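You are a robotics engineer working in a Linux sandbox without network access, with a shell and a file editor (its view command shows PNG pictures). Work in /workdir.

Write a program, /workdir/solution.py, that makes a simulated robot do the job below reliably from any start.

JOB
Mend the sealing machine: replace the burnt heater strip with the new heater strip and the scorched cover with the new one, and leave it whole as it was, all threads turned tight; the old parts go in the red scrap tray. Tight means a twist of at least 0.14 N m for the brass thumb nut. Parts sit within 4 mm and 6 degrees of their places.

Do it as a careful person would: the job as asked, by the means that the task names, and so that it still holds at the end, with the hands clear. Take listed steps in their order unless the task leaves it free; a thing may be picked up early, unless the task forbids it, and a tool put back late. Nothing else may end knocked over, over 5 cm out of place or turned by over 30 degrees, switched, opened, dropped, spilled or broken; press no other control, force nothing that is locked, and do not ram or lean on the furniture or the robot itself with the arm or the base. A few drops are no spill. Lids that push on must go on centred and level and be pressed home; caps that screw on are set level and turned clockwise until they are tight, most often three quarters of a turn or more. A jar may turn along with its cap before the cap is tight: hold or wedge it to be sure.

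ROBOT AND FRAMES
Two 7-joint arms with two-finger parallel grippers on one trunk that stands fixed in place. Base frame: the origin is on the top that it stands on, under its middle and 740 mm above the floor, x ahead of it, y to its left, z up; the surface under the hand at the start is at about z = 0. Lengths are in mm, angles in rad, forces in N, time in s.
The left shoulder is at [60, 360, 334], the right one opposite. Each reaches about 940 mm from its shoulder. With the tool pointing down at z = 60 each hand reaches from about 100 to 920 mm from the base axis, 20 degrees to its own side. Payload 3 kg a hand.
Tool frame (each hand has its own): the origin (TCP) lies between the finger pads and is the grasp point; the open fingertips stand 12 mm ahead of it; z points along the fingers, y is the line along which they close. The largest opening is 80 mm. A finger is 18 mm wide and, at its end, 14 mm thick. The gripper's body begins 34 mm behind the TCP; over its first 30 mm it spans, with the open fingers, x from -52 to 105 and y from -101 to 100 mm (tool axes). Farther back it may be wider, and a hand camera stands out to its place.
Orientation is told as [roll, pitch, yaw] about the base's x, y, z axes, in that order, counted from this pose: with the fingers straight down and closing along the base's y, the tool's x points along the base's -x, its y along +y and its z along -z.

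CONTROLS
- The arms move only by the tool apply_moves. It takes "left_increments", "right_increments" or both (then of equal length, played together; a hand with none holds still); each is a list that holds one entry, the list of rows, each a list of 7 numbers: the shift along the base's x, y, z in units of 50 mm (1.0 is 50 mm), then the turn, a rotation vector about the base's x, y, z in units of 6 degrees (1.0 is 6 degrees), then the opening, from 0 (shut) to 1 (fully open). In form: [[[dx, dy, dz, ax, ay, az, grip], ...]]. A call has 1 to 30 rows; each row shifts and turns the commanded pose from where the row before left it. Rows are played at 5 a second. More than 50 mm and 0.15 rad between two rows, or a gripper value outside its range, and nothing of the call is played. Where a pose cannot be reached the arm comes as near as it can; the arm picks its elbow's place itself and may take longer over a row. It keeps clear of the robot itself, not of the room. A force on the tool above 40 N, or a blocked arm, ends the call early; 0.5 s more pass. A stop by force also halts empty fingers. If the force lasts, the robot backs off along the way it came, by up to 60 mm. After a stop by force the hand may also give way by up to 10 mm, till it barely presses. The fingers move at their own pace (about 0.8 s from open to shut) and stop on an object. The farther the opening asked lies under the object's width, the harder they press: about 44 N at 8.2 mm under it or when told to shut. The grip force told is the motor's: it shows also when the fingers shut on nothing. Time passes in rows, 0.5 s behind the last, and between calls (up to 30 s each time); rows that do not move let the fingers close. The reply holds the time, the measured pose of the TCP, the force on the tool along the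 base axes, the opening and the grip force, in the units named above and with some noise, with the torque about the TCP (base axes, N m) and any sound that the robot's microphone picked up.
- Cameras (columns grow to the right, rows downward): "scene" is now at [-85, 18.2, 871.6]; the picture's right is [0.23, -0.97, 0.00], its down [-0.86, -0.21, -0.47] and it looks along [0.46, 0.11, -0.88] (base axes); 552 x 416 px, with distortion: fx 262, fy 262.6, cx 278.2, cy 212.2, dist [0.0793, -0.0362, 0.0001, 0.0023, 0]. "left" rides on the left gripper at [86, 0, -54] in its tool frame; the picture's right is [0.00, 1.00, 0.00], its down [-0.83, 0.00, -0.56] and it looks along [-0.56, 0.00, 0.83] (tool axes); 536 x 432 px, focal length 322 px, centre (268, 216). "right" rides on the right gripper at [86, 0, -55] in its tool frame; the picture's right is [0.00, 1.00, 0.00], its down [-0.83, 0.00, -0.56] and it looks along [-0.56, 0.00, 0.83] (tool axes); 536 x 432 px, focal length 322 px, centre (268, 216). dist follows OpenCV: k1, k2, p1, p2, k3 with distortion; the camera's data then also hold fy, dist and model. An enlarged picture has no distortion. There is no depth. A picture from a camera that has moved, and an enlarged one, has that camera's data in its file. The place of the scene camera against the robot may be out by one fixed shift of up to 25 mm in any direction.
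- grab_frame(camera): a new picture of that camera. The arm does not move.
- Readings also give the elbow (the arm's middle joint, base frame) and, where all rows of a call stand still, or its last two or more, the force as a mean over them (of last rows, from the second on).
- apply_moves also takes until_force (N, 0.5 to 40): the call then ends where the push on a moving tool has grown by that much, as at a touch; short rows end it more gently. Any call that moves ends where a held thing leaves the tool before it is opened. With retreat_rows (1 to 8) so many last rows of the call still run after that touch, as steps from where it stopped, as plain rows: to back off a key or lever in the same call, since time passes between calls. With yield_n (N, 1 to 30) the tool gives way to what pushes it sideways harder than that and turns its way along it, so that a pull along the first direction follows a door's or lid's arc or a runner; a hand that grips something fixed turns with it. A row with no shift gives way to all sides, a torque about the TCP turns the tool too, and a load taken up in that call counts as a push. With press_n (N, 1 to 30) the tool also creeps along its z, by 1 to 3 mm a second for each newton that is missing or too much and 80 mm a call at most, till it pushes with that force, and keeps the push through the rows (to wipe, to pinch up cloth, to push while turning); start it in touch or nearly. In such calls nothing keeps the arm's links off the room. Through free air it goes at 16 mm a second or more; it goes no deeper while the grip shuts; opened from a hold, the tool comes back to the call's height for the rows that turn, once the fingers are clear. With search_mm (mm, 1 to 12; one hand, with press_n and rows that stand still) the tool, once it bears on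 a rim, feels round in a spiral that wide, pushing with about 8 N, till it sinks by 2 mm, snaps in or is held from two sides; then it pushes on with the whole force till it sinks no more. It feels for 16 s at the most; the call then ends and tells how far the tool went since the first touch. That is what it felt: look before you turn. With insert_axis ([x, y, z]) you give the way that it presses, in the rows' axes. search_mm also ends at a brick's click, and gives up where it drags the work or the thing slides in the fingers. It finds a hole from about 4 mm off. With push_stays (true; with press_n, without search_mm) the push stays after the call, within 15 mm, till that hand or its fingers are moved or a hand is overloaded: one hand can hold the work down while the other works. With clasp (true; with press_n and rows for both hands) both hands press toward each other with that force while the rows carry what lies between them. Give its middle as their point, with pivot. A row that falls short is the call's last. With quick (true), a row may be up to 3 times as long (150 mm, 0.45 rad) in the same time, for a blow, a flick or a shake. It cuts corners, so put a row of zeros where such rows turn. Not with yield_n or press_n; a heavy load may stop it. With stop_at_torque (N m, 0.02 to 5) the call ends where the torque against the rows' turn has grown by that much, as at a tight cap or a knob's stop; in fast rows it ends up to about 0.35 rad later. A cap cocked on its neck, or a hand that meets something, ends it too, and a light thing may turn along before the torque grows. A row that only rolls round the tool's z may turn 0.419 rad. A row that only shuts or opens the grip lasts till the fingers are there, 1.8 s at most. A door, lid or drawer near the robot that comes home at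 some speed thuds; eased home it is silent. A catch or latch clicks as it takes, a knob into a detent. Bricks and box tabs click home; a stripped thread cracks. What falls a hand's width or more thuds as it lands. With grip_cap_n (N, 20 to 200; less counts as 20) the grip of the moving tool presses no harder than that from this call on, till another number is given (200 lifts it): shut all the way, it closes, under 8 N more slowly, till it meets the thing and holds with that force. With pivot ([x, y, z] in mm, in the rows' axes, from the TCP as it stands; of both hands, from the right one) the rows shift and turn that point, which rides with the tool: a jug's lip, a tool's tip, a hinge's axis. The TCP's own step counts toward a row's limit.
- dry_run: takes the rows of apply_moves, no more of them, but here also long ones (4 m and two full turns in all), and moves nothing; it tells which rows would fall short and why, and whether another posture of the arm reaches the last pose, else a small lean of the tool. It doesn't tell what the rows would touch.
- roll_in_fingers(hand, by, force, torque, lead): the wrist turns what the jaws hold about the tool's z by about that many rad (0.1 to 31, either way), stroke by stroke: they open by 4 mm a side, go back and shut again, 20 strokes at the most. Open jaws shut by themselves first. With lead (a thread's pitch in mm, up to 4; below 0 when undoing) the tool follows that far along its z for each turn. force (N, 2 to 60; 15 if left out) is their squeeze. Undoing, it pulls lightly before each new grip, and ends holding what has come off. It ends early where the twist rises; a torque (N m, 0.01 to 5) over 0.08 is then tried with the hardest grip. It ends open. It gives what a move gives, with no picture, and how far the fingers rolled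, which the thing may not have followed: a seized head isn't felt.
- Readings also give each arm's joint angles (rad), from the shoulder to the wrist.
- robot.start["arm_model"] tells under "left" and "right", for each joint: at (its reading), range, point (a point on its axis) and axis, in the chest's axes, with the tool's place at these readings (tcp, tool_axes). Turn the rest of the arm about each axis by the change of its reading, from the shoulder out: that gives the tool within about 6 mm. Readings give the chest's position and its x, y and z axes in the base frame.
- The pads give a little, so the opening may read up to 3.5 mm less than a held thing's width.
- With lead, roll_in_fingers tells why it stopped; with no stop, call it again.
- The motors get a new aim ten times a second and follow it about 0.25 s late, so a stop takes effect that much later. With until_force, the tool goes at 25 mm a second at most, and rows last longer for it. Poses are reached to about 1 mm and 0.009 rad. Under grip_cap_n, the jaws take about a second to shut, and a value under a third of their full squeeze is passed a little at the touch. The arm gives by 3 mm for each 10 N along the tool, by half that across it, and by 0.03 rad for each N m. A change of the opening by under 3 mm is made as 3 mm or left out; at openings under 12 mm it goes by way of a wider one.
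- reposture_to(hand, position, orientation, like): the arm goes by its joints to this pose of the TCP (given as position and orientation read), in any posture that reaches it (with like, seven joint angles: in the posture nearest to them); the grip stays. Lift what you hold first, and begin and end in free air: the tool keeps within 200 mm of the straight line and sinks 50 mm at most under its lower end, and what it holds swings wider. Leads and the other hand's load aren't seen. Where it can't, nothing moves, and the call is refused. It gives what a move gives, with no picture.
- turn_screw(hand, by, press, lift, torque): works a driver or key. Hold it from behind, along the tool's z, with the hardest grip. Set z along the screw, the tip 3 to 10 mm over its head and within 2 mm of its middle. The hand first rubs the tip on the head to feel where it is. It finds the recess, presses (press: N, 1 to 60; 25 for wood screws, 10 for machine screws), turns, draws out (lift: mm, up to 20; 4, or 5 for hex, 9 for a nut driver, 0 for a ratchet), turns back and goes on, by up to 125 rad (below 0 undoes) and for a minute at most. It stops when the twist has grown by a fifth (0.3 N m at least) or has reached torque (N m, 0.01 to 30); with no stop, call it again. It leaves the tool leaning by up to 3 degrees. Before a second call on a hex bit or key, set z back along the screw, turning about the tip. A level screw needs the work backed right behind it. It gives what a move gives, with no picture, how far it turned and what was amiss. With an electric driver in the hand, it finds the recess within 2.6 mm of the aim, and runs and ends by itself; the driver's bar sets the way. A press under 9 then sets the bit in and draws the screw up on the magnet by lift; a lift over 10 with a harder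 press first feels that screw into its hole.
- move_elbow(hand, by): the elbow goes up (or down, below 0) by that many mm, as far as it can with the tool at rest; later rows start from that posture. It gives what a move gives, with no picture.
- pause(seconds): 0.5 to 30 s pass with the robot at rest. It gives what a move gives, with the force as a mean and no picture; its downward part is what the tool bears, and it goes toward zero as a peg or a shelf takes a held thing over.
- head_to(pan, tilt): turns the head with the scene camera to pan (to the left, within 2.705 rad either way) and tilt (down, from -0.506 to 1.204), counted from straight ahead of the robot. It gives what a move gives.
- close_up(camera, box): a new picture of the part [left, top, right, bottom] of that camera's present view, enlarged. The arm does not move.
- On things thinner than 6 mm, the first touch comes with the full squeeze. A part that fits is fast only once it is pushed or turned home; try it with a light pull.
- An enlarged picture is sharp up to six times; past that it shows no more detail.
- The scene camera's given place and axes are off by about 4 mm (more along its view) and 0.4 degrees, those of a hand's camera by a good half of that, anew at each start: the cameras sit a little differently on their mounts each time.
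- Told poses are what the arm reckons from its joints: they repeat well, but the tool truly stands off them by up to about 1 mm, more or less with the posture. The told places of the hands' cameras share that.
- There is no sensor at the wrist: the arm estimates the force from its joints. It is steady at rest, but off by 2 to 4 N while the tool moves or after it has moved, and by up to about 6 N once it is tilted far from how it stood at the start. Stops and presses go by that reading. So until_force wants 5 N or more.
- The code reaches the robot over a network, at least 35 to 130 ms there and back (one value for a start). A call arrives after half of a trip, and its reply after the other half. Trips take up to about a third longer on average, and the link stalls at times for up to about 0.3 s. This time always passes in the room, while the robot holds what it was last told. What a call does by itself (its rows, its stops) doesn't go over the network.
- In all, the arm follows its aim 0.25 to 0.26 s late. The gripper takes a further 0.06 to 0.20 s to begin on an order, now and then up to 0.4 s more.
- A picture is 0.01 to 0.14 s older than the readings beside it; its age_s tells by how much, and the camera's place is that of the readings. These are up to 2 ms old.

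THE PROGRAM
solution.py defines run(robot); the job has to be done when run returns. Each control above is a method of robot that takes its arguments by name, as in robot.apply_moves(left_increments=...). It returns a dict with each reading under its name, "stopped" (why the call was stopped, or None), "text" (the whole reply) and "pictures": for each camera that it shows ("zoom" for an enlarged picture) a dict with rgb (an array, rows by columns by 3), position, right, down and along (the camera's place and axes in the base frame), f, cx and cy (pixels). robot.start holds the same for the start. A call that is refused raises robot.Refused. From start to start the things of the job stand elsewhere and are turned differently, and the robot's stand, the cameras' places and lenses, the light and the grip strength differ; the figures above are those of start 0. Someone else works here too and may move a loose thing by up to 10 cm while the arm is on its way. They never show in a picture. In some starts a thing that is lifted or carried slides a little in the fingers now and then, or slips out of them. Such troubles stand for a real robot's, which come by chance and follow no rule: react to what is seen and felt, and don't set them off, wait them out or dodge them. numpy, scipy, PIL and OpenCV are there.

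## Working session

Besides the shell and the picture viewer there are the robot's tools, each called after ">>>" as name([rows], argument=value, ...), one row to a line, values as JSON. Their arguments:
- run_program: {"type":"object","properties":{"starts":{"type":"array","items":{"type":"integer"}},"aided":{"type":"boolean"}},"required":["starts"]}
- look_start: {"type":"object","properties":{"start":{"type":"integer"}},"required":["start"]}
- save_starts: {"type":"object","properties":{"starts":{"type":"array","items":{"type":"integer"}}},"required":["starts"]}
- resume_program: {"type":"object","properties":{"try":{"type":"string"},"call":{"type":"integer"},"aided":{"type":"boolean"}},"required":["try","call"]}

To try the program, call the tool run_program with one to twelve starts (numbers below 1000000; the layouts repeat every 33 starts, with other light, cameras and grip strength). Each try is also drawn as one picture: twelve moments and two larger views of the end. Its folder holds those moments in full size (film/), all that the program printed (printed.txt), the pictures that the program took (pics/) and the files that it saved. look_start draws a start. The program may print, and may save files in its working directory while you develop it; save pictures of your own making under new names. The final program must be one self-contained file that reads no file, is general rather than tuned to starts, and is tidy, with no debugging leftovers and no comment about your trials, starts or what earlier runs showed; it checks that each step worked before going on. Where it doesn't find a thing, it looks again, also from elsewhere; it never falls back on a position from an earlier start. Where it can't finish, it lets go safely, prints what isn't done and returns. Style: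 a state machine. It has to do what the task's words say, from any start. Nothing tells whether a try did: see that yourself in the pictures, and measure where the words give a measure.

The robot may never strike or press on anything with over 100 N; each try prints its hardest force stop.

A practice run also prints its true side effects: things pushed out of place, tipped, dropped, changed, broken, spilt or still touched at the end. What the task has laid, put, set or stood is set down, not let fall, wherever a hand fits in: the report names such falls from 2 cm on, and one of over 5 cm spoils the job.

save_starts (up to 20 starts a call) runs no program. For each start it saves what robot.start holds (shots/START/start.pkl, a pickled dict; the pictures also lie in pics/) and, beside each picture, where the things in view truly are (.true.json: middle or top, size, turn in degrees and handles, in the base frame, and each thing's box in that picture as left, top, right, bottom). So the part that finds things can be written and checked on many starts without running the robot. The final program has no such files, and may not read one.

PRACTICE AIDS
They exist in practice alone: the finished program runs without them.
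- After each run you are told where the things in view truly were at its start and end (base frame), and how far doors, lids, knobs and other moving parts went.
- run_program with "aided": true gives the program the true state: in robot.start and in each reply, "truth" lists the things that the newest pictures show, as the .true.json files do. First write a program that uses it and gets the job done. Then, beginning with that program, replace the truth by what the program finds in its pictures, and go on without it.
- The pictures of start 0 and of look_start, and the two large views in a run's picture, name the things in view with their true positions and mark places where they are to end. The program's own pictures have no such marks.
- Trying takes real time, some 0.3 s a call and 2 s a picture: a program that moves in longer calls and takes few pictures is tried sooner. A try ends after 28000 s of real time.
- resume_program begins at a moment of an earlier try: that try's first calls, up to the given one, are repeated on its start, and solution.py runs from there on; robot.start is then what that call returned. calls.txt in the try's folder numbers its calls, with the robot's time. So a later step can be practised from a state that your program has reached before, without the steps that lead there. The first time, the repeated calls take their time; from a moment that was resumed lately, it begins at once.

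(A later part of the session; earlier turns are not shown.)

```bash
cd /workdir/runs; awk '/STATE new_strip_on/,/PRINT/' 031_start1007/log.txt | grep -v 'fit new strip pic \[41\]\|dry' | cut -c1-200 | head -40; cat ../tools/mont.py ../tools/show.py
```

```text
== STATE new_strip_on call 184 t 376.1
  < route left   -> z320 (361.1 440.0 99.1 | -180.0 -30.0 171.80) [0.1s]
  #186 381.4 L apply n11 [361.6, 441.0, 98.9] [-8.3 30.   0. ] F [-1.4, 0.8, 0.3] Tz 0.53 w 28.5 q [-0.2  0.1 -0.2]   
  < hover left new strip   -> (-35.0 0.0 7.5 | 180.0 -30.0 180.00) [0.2s]
    fit new strip pic [37] d (1.0 -0.7 0.2 | -0.0 -0.0 -0.04) s0.97 n85 sp [0.36 0.04 0.59] truth err [-1.5  0.2  0.2] -0.24 tilt 0
  < spot left new strip -> 1.31 [0.1s]
  #188 382.7 L apply n3 [335.9, 444.0, 53.3] [-8.2 30.   0. ] F [-1.4, 0.0, -0.3] Tz 0.56 w 28.5 q [-0.3  0.  -0.1]   
    fit new strip pic [38] d (-0.0 -0.0 0.2 | -0.0 0.0 0.08) s0.97 n85 sp [0.27 0.04 0.49] truth err [-1.5  0.2  0.2] -0.16 tilt 0
  < spot left new strip -> 0.21 [0.1s]
  #190 384.3 L apply n4 [336.1, 444.0, 53.3] [-8.3 30.   0. ] F [-2.2, 1.7, -0.5] Tz 0.54 w 28.5 q [-0.3  0.  -0.1]   
  #191 385.7 L apply n4 [336.5, 442.9, 52.8] [-8.3 30.   0. ] F [-2.0, -0.7, 0.0] Tz 0.46 w 28.5 q [-0.2  0.  -0.1]   
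  #192 387.1 L apply n4 [335.1, 442.9, 53.8] [-8.3 30.   0. ] F [-1.3, -0.3, 0.7] Tz 0.4 w 28.5 q [-0.2  0.  -0.1]   
  #193 391.5 L apply n19 [319.7, 445.4, 25.8] [-8.3 30.   0. ] F [-1.3, -0.1, 2.8] Tz 0.43 w 28.5 q [-0.3  0.  -0.1] {'until_force': 8.0}  
    fit new strip pic [39] d (0.4 -0.1 0.1 | -0.0 0.0 -0.09) s0.97 n84 sp [0.21 0.06 0.4 ] truth err [-1.1  0.   0.1] -0.25 tilt 0
  < spot left new strip -> 0.63 [0.1s]
  < close_in left new strip  -> True [0.2s]
  #195 392.9 L apply n2 [319.7, 445.4, 25.8] [-8.2 30.   0. ] F [-1.2, -0.1, 3.0] Tz 0.43 w 13.2 q [-0.3 -0.  -0.1]   
  < close_on left new strip -> True [0.0s]
  #196 397.3 L apply n19 [319.3, 445.4, 49.3] [-8.3 30.   0. ] F [-1.5, -0.1, -0.7] Tz 0.23 w 13.2 q [-0.3  0.  -0.1] {'until_force': 12.0}  
  #197 398.3 L apply n2 [318.9, 445.5, 58.8] [-8.3 30.   0. ] F [-2.9, 0.2, -1.2] Tz 0.2 w 13.2 q [-0.3  0.  -0.1]   
    fit new strip pic [40] d (0.0 0.0 0.1 | 0.0 0.1 0.02) s0.97 n79 sp [0.34 0.07 1.  ] truth err [-0.9  0.4  0.1] -0.29 tilt 0
  < route left   -> z226 (232.9 180.0 114.7 | 180.0 -30.0 88.81) [0.1s]
  #200 404.6 L apply n27 [233.2, 180.5, 113.9] [-91.4  29.8  -0.2] F [-3.6, 0.6, 2.5] Tz 0.24 w 13.2 q [ 0.4  0.6 -0.4]   
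  #201 405.5 L move_ n0 [233.2, 180.5, 114.0] [-91.4  29.8  -0.2] F [-3.6, 0.6, 2.5] Tz 0.24 w 13.2 q [ 0.4  0.6 -0.4] {'by': 120}  {'left hand out of reach, a': 'row 1'}
HOLD new strip pic 41 (0.7 -0.2 8.0 | 0.1 -13.2 -0.40) TE [ 0.2  0.2 32.4] 0.35 tilt 14
    fit sealer pic [41] d (0.6 -0.2 -0.1 | 0.0 -0.0 -0.28) s0.96 n83 sp [0.09 0.1  0.15] truth err [ 0.5  1.  -0.1] -0.45 tilt 0
  < spot left sealer -> 1.34 [0.7s]
  #203 407.5 L apply n3 [233.4, 180.2, 114.9] [-90.8  43.2   0.4] F [-3.0, 0.5, 2.7] Tz -0.01 w 13.2 q [ 0.4  0.7 -0.2]   
  #204 408.9 L apply n4 [258.5, 179.9, 93.1] [-90.9  43.1   0.4] F [-2.0, -0.5, 2.3] Tz 0.27 w 13.2 q [ 0.3  0.6 -0.2]   
  #205 410.3 L apply n4 [258.5, 180.0, 93.2] [-90.9  43.1   0.4] F [-3.9, -0.9, 3.7] Tz -0.02 w 13.2 q [ 0.3  0.6 -0.2]   
  #206 411.7 L apply n4 [258.5, 180.0, 93.0] [-91.5  43.4  -0.5] F [-3.7, 1.0, 4.1] Tz 0.11 w 13.2 q [ 0.3  0.6 -0.2]   
  #207 417.6 L apply n30 [257.5, 180.0, 77.3] [-91.4  43.4  -0.5] F [-2.6, -1.3, 5.0] Tz 0.41 w 13.2 q [ 0.3  0.6 -0.1] {'until_force': 6} stopped in row 26 (left hand): the force on the tool changed 
    fit new strip pic [42] d (0.1 0.0 0.4 | -0.0 -0.1 0.09) s0.93 n74 sp [0.54 0.08 1.04] truth err [-0.4  0.6  0.6] -0.32 tilt 0
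  < lower_onto left   -> 7.57 [0.1s]
  #209 420.3 L apply n10 [257.9, 179.9, 110.2] [-91.5  43.5  -0.5] F [-4.2, -0.3, 1.5] Tz -0.02 w 13.2 q [ 0.3  0.6 -0.2]   
  < route left   -> None [0.0s]
PRINT new_strip_on: the left hand finds no way.
== STATE new_strip_on call 209 t 420.3
  < route left   -> None [0.0s]
PRINT new_strip_on: the left hand finds no way.
import sys,cv2,numpy as np
out=sys.argv[1]; nc=int(sys.argv[2]); sc=float(sys.argv[3]); ims=[]
for f in sys.argv[4:]:
    im=cv2.imread(f); im=cv2.resize(im,None,fx=sc,fy=sc,interpolation=cv2.INTER_AREA if sc<1 else cv2.INTER_CUBIC)
    cv2.putText(im,f.split('/')[-1][:-4],(4,14),0,0.45,(0,255,255),1); ims.append(im)
H=max(i.shape[0] for i in ims);W=max(i.shape[1] for i in ims)
nr=-(-len(ims)//nc); M=np.zeros((nr*H,nc*W,3),np.uint8)
for k,i in enumerate(ims): M[k//nc*H:k//nc*H+i.shape[0],k%nc*W:k%nc*W+i.shape[1]]=i
cv2.imwrite(out,M)
from off import *
# show.py run scale pic[:fitindex] ...
r=Run(sys.argv[1]); sc=float(sys.argv[2]); ims=[]
for a in sys.argv[3:]:
    n,k=(list(map(int,a.split(':')))+[0])[:2]; F=r.fits(n); v=r.view(n)
    if not F or k<0: ims.append(cv2.resize(v.rgb[:,:,::-1].astype(np.uint8),None,fx=sc,fy=sc)); continue
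    f=F[k]; part=ALL.get(f['part']); inhand=part is not None and part.name==v.p['load']; v=r.view(n,not inhand)
    so=part.solids if part else STUD
    ims.append(marked(v,so,f['pose'],[] if inhand or not part else r.room(f).things(part,ALL.get(v.p['load'])),scale=sc))
sheet(ims,min(len(ims),3 if sc<=1 else 2))
```

View /workdir/pics/m.png

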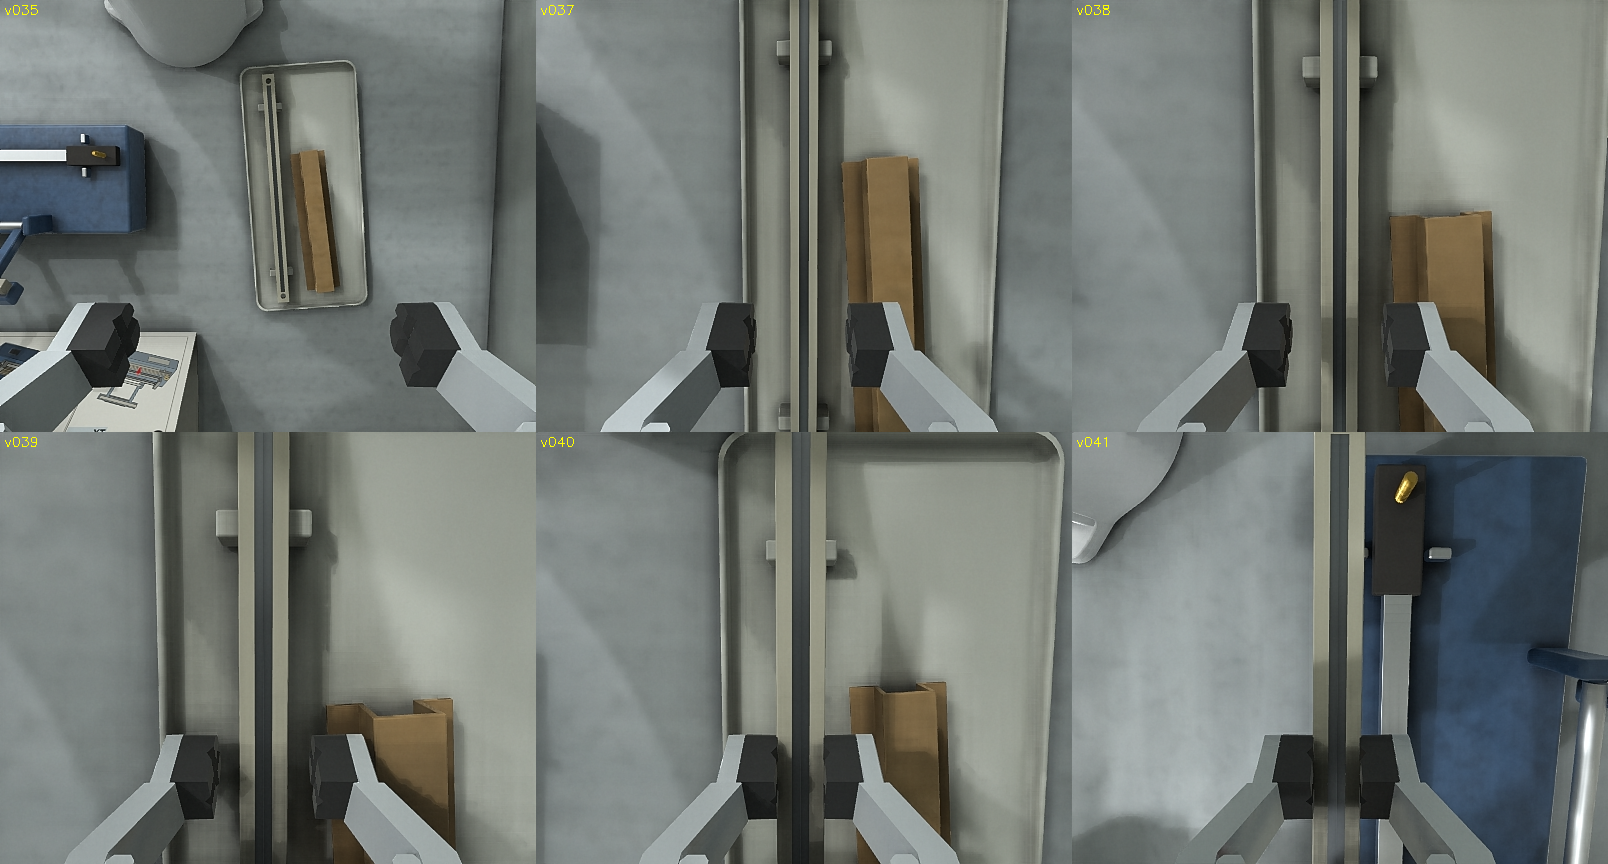

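```bash
cd /workdir/runs; sed -n 199,202p 031_start1007/calls.txt | cut -c1-300; for s in 995 999 1001 1002 1004 1005 1006 1007 1011 1012 1015; do echo $s $(awk '/STATE new_strip_on/,/spot left sealer/' 031_start$s/log.txt | grep -v 'fit ' | grep -A3 'route left' | tail -4 | cut -c1-150 | sed 's/Tz.*w /w /'); done; cat ../tools/routes.py | head -40
```

```text
199 398.6 s dry_run
200 404.6 s apply_moves
201 405.5 s move_elbow
202 405.6 s grab_frame
995 < route left -> z225 (180.0 159.6 113.9 | 180.0 -30.1 86.69) [0.1s] #219 427.8 L apply n27 [180.7, 158.1, 113.6] [-92.8 30.4 -0. ] F [-0.8, -0.4, -0.3] w 13.2 q [ 0.5 0.7 -0.4] #220 428.7 L move_ n0 [180.5, 158.2, 113.6] [-93.3 30.4 0. ] F [-0.7, 0.0, -0.2] w 13.2 q [ 0.5 0.7 -0.4] {'by': 120} {'left hand out HOLD new strip pic 41 (2.4 0.0 -0.1 | -0.0 -0.7 0.08) TE [ 0.5 -0.1 1.3] -0.23 tilt 0
999 < route left -> z226 (220.4 192.6 114.8 | -180.0 -30.0 89.86) [0.1s] #215 432.1 L apply n27 [221.3, 192.7, 114.0] [-89.9 29.9 -0.3] F [-0.2, 0.2, -0.7] w 13.3 q [ 1. -0.1 -0.3] HOLD new strip pic 41 (1.1 0.6 7.4 | -0.1 -12.2 0.91) TE [-0. -1.7 29.7] -0.02 tilt 13 < spot left sealer -> 1.59 [1.0s]
1001 < route left -> z226 (236.3 155.1 114.5 | 180.0 -29.9 90.03) [0.1s] #208 424.7 L apply n27 [235.3, 155.6, 113.8] [-89.6 29.8 0. ] F [-1.6, 2.1, -0.3] w 13.3 q [ 0.4 0.6 -0.3] #209 425.6 L move_ n0 [235.4, 155.6, 113.9] [-89.6 29.8 0. ] F [-1.6, 2.1, -0.4] w 13.3 q [ 0.4 0.6 -0.3] {'by': 120} {'left hand out o < spot left sealer -> 2.33 [0.1s]
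1002 < route left -> z226 (220.0 192.9 115.5 | -180.0 -30.3 90.11) [0.1s] #221 458.8 L apply n27 [219.3, 193.3, 114.6] [-89.6 30.4 -0. ] F [-1.2, 1.6, -0.4] w 13.3 q [ 0.4 0.6 -0.4] #222 459.8 L move_ n0 [219.2, 193.3, 114.5] [-90. 30.4 0. ] F [-2.1, 1.0, -0.5] w 13.3 q [ 0.4 0.6 -0.4] {'by': 120} {'left hand out < spot left sealer -> 1.44 [0.5s]
1004 < route left -> z225 (225.1 175.2 115.1 | -180.0 -30.7 88.71) [0.1s] #211 436.9 L apply n27 [225.2, 176.0, 114.7] [-91.3 30.2 -0.3] F [2.1, 0.4, -2.0] w 13.3 q [ 0.4 0.6 -0.4] #212 437.9 L move_ n0 [225.1, 175.9, 114.9] [-91.3 30.3 -0.3] F [2.0, 0.3, -2.0] w 13.3 q [ 0.4 0.6 -0.4] {'by': 120} {'left hand out of < spot left sealer -> 2.8 [0.1s]
1005 < route left -> z227 (230.4 189.5 115.8 | -180.0 -30.0 88.62) [0.1s] #223 434.6 L apply n27 [229.8, 189.6, 115.2] [-91.5 30. 0.3] F [-0.3, 2.2, -0.9] w 13.3 q [ 0.4 0.6 -0.4] HOLD new strip pic 41 (0.2 -0.2 7.6 | 0.1 -11.1 -0.34) TE [ 0.5 -0.1 25. ] -0.23 tilt 10 < spot left sealer -> 1.28 [0.6s]
1006 < route left -> z225 (223.0 185.5 114.9 | -180.0 -30.4 90.10) [0.1s] #220 450.9 L apply n29 [223.1, 186.5, 114.7] [-89.7 30.1 0.1] F [0.8, 1.7, 0.7] w 13.3 q [ 0.4 0.6 -0.4] #221 451.8 L move_ n0 [223.2, 186.6, 114.8] [-89.7 30.2 0.1] F [1.0, 1.6, 0.9] w 13.3 q [ 0.4 0.6 -0.4] {'by': 120} {'left hand out of < spot left sealer -> 1.48 [0.1s]
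1007 < route left -> None [0.0s] PRINT new_strip_on: the left hand finds no way. #210 424.6 L apply n30 [258.2, 179.2, 71.7] [-91.3 43. -0.2] F [-0.9, -1.3, 3.4] w 13.2 q [ 0.3 0.6 -0.1] {'until_force': 8.0} stopped i #211 425.8 L apply n2 [258.3, 179.2, 71.9] [-91.3 43.4 -0.3] F [-0.8, 0.1, 6.1] w 28.2 q [ 0.3 0.6 -0.1]
1011 < route left -> z225 (229.9 179.9 115.5 | -180.0 -30.4 88.46) [0.1s] #211 445.5 L apply n30 [229.8, 179.0, 115.5] [-91.3 30.2 0.1] F [0.9, 0.8, 1.3] w 13.2 q [ 0.4 0.6 -0.4] #212 446.4 L move_ n0 [229.8, 179.1, 115.6] [-91.3 30.2 0.1] F [0.9, 0.8, 1.4] w 13.2 q [ 0.4 0.6 -0.4] {'by': 120} {'left hand out of < spot left sealer -> 0.14 [0.5s]
1012 < route left -> z226 (238.1 191.5 115.0 | -180.0 -30.2 88.90) [0.1s] #212 448.6 L apply n27 [237.5, 190.9, 114.0] [-91.2 30.2 -0.5] F [1.2, 0.1, 0.3] w 13.3 q [ 0.4 0.6 -0.4] HOLD new strip pic 42 (0.8 -0.3 4.4 | 0.0 -6.7 -0.55) TE [-0.3 -0.7 15.5] -0.27 tilt 7 < spot left sealer -> 0.89 [1.0s]
1015 < route left -> None [0.0s] PRINT new_strip_on: the left hand finds no way. #224 444.8 L apply n30 [266.1, 147.6, 77.3] [-92. 38.7 0.3] F [0.3, 0.4, 0.3] w 13.1 q [ 0.4 0.6 -0.1] {'until_force': 8.0} stopped in #225 446.0 L apply n2 [266.1, 147.6, 77.3] [-92. 38.7 0.3] F [0.8, 0.5, 0.8] w 28.2 q [ 0.4 0.6 -0.1]
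import glob,re,sys
for d in sorted(glob.glob('/workdir/runs/'+sys.argv[1]),key=lambda s:int(s.split('start')[1])):
    o=[];load=False;st=''
    for l in open(d+'/log.txt'):
        if l.startswith('== STATE'): st=l.split()[2]
        if '< close_on' in l and 'True' in l: load=True
        if '< lower_onto' in l: load=False
        if '< route' in l and load and 'None' not in l:
            P=[[float(x) for x in m.split()] for m in re.findall(r'\[([-\d. ]+)\]',l)]
            o.append('%s:%d(%s)'%(''.join(w[0] for w in st.split('_'))+st[-1],max(p[2] for p in P),re.search(r'\[([\d.]+)s\]',l)[1]))
    print(d.split('/')[-1],' '.join(o))
```

```bash
cd /workdir/runs; for f in 02[5-9]_*/log.txt 031_*/log.txt; do grep -H -B40 'held thing left' $f | grep -v 'fit ' | awk -v f=$f '/close_on.*True/{c=1;n=0;s=""} /#[0-9]+ /{n++; l[n]=$0} /held thing left/{print f; for(i=(n>3?n-2:1);i<=n;i++){x=l[i]; sub(/^[^#]*/,"",x); sub(/ F \[.*\] Tz [-0-9.]+/,"",x); sub(/q \[[^]]*\]/,"",x); print "    " substr(x,1,125)}}'; done 2>/dev/null | head -80
```

```text
026_start13/log.txt
    #417 662.7 R apply n4 [270.1, 263.5, 100.2] [155.2  -0.4  -0.2] w 19.3    
    #418 665.2 R apply n29 [270.2, 263.4, 96.1] [155.2  -0.4  -0.2] w 19.3  {'until_force': 6.0} stopped in row 9 (right hand): t
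    #419 666.3 R apply n6 [270.0, 263.6, 106.8] [155.3  -0.4  -0.2] w 0.0   stopped in row 4 (right hand): the held thing left th
027_start23/log.txt
    #318 620.8 R apply n17 [313.3, -62.7, 88.2] [-0.3 -0.1  0.1] w 0.0  {'until_force': 12.0} stopped in row 15 (right hand): the
027_start24/log.txt
    #146 313.7 R apply n15 [200.6, 218.5, 99.7] [134.8  -0.2   0.3] w 19.7  {'until_force': 8}  
    #147 314.7 R apply n2 [200.6, 218.1, 113.3] [134.8  -0.2   0.3] w 19.7    
    #149 317.0 R apply n24 [176.0, 143.7, 111.3] [91.8 -0.6  0. ] w 0.0   stopped in row 9 (right hand): the held thing left the 
028_start23/log.txt
    #26 39.3 R apply n17 [259.3, 51.2, 91.3] [90.4  0.2 -0.1] w 45.5  {'until_force': 32}  {'heard': 'pop'}
    #27 40.3 R apply n2 [259.3, 50.9, 101.6] [90.4  0.3 -0.1] w 45.5    
    #29 45.1 R apply n30 [373.3, -253.3, 63.2] [54.3 -0.1 -0. ] w 0.0   stopped in row 21 (right hand): the held thing left the t
028_start23/log.txt
    #498 925.0 R apply n19 [444.6, -375.2, 25.6] [-0.2 -0.1  0.2] w 35.6  {'until_force': 12.0} stopped in row 9 (right hand): th
028_start24/log.txt
    #177 359.9 R apply n19 [200.4, 64.5, 92.4] [89.7 21.9 -0.2] w 13.3  {'until_force': 12.0}  
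    #178 360.9 R apply n2 [200.5, 64.1, 102.2] [89.7 21.9 -0.2] w 13.3    
    #180 365.7 R apply n26 [245.6, -226.0, 55.0] [12.8 22.1  0.1] w 0.0   stopped in row 22 (right hand): the held thing left the
028_start7/log.txt
    #209 417.6 L apply n5 [247.3, 185.3, 90.1] [-89.5  17.2  -0.5] w 13.7    
    #210 418.9 L apply n4 [247.8, 185.7, 90.0] [-89.7  16.5   0. ] w 13.7    
    #211 420.5 L apply n4 [249.1, 186.2, 89.6] [-91.2  16.5  -0. ] w 0.0   stopped in row 4 (left hand): the held thing left the 
029_start24/log.txt
    #445 844.5 R apply n19 [445.1, -375.3, 37.2] [ 0.1 -0.2 -0.1] w 45.2  {'until_force': 12.0}  
    #446 845.4 R apply n2 [444.5, -375.4, 47.1] [ 0.1 -0.2 -0.1] w 45.2    
    #449 848.1 R apply n30 [388.7, -299.6, 81.1] [32.4 -0.3 -0.3] w 9.9   stopped in row 10 (right hand): the held thing left the
031_start1001/log.txt
    #238 476.5 R apply n19 [301.0, 34.8, 89.4] [ 0.2 -0.2  0.1] w 19.8  {'until_force': 12.0}  
    #239 477.6 R apply n2 [301.0, 34.8, 99.8] [ 0.2 -0.2  0.1] w 0.0   stopped in row 2 (right hand): the held thing left the too
031_start1004/log.txt
    #236 483.5 R apply n19 [287.6, 55.9, 88.4] [-0.4  0.1  0.1] w 0.0  {'until_force': 12.0} stopped in row 17 (right hand): the 
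031_start1012/log.txt
    #28 44.0 R apply n2 [261.6, 140.5, 101.5] [89.3  0.1 -0. ] w 45.6    
    #31 53.0 R apply n30 [366.2, -241.2, 79.8] [ 0.1  0.1 -0.2] w 45.2    
    #32 54.8 R apply n9 [443.2, -361.0, 78.6] [0.2 0.2 0.1] w 0.0   stopped in row 7 (right hand): the held thing left the tool; 
```

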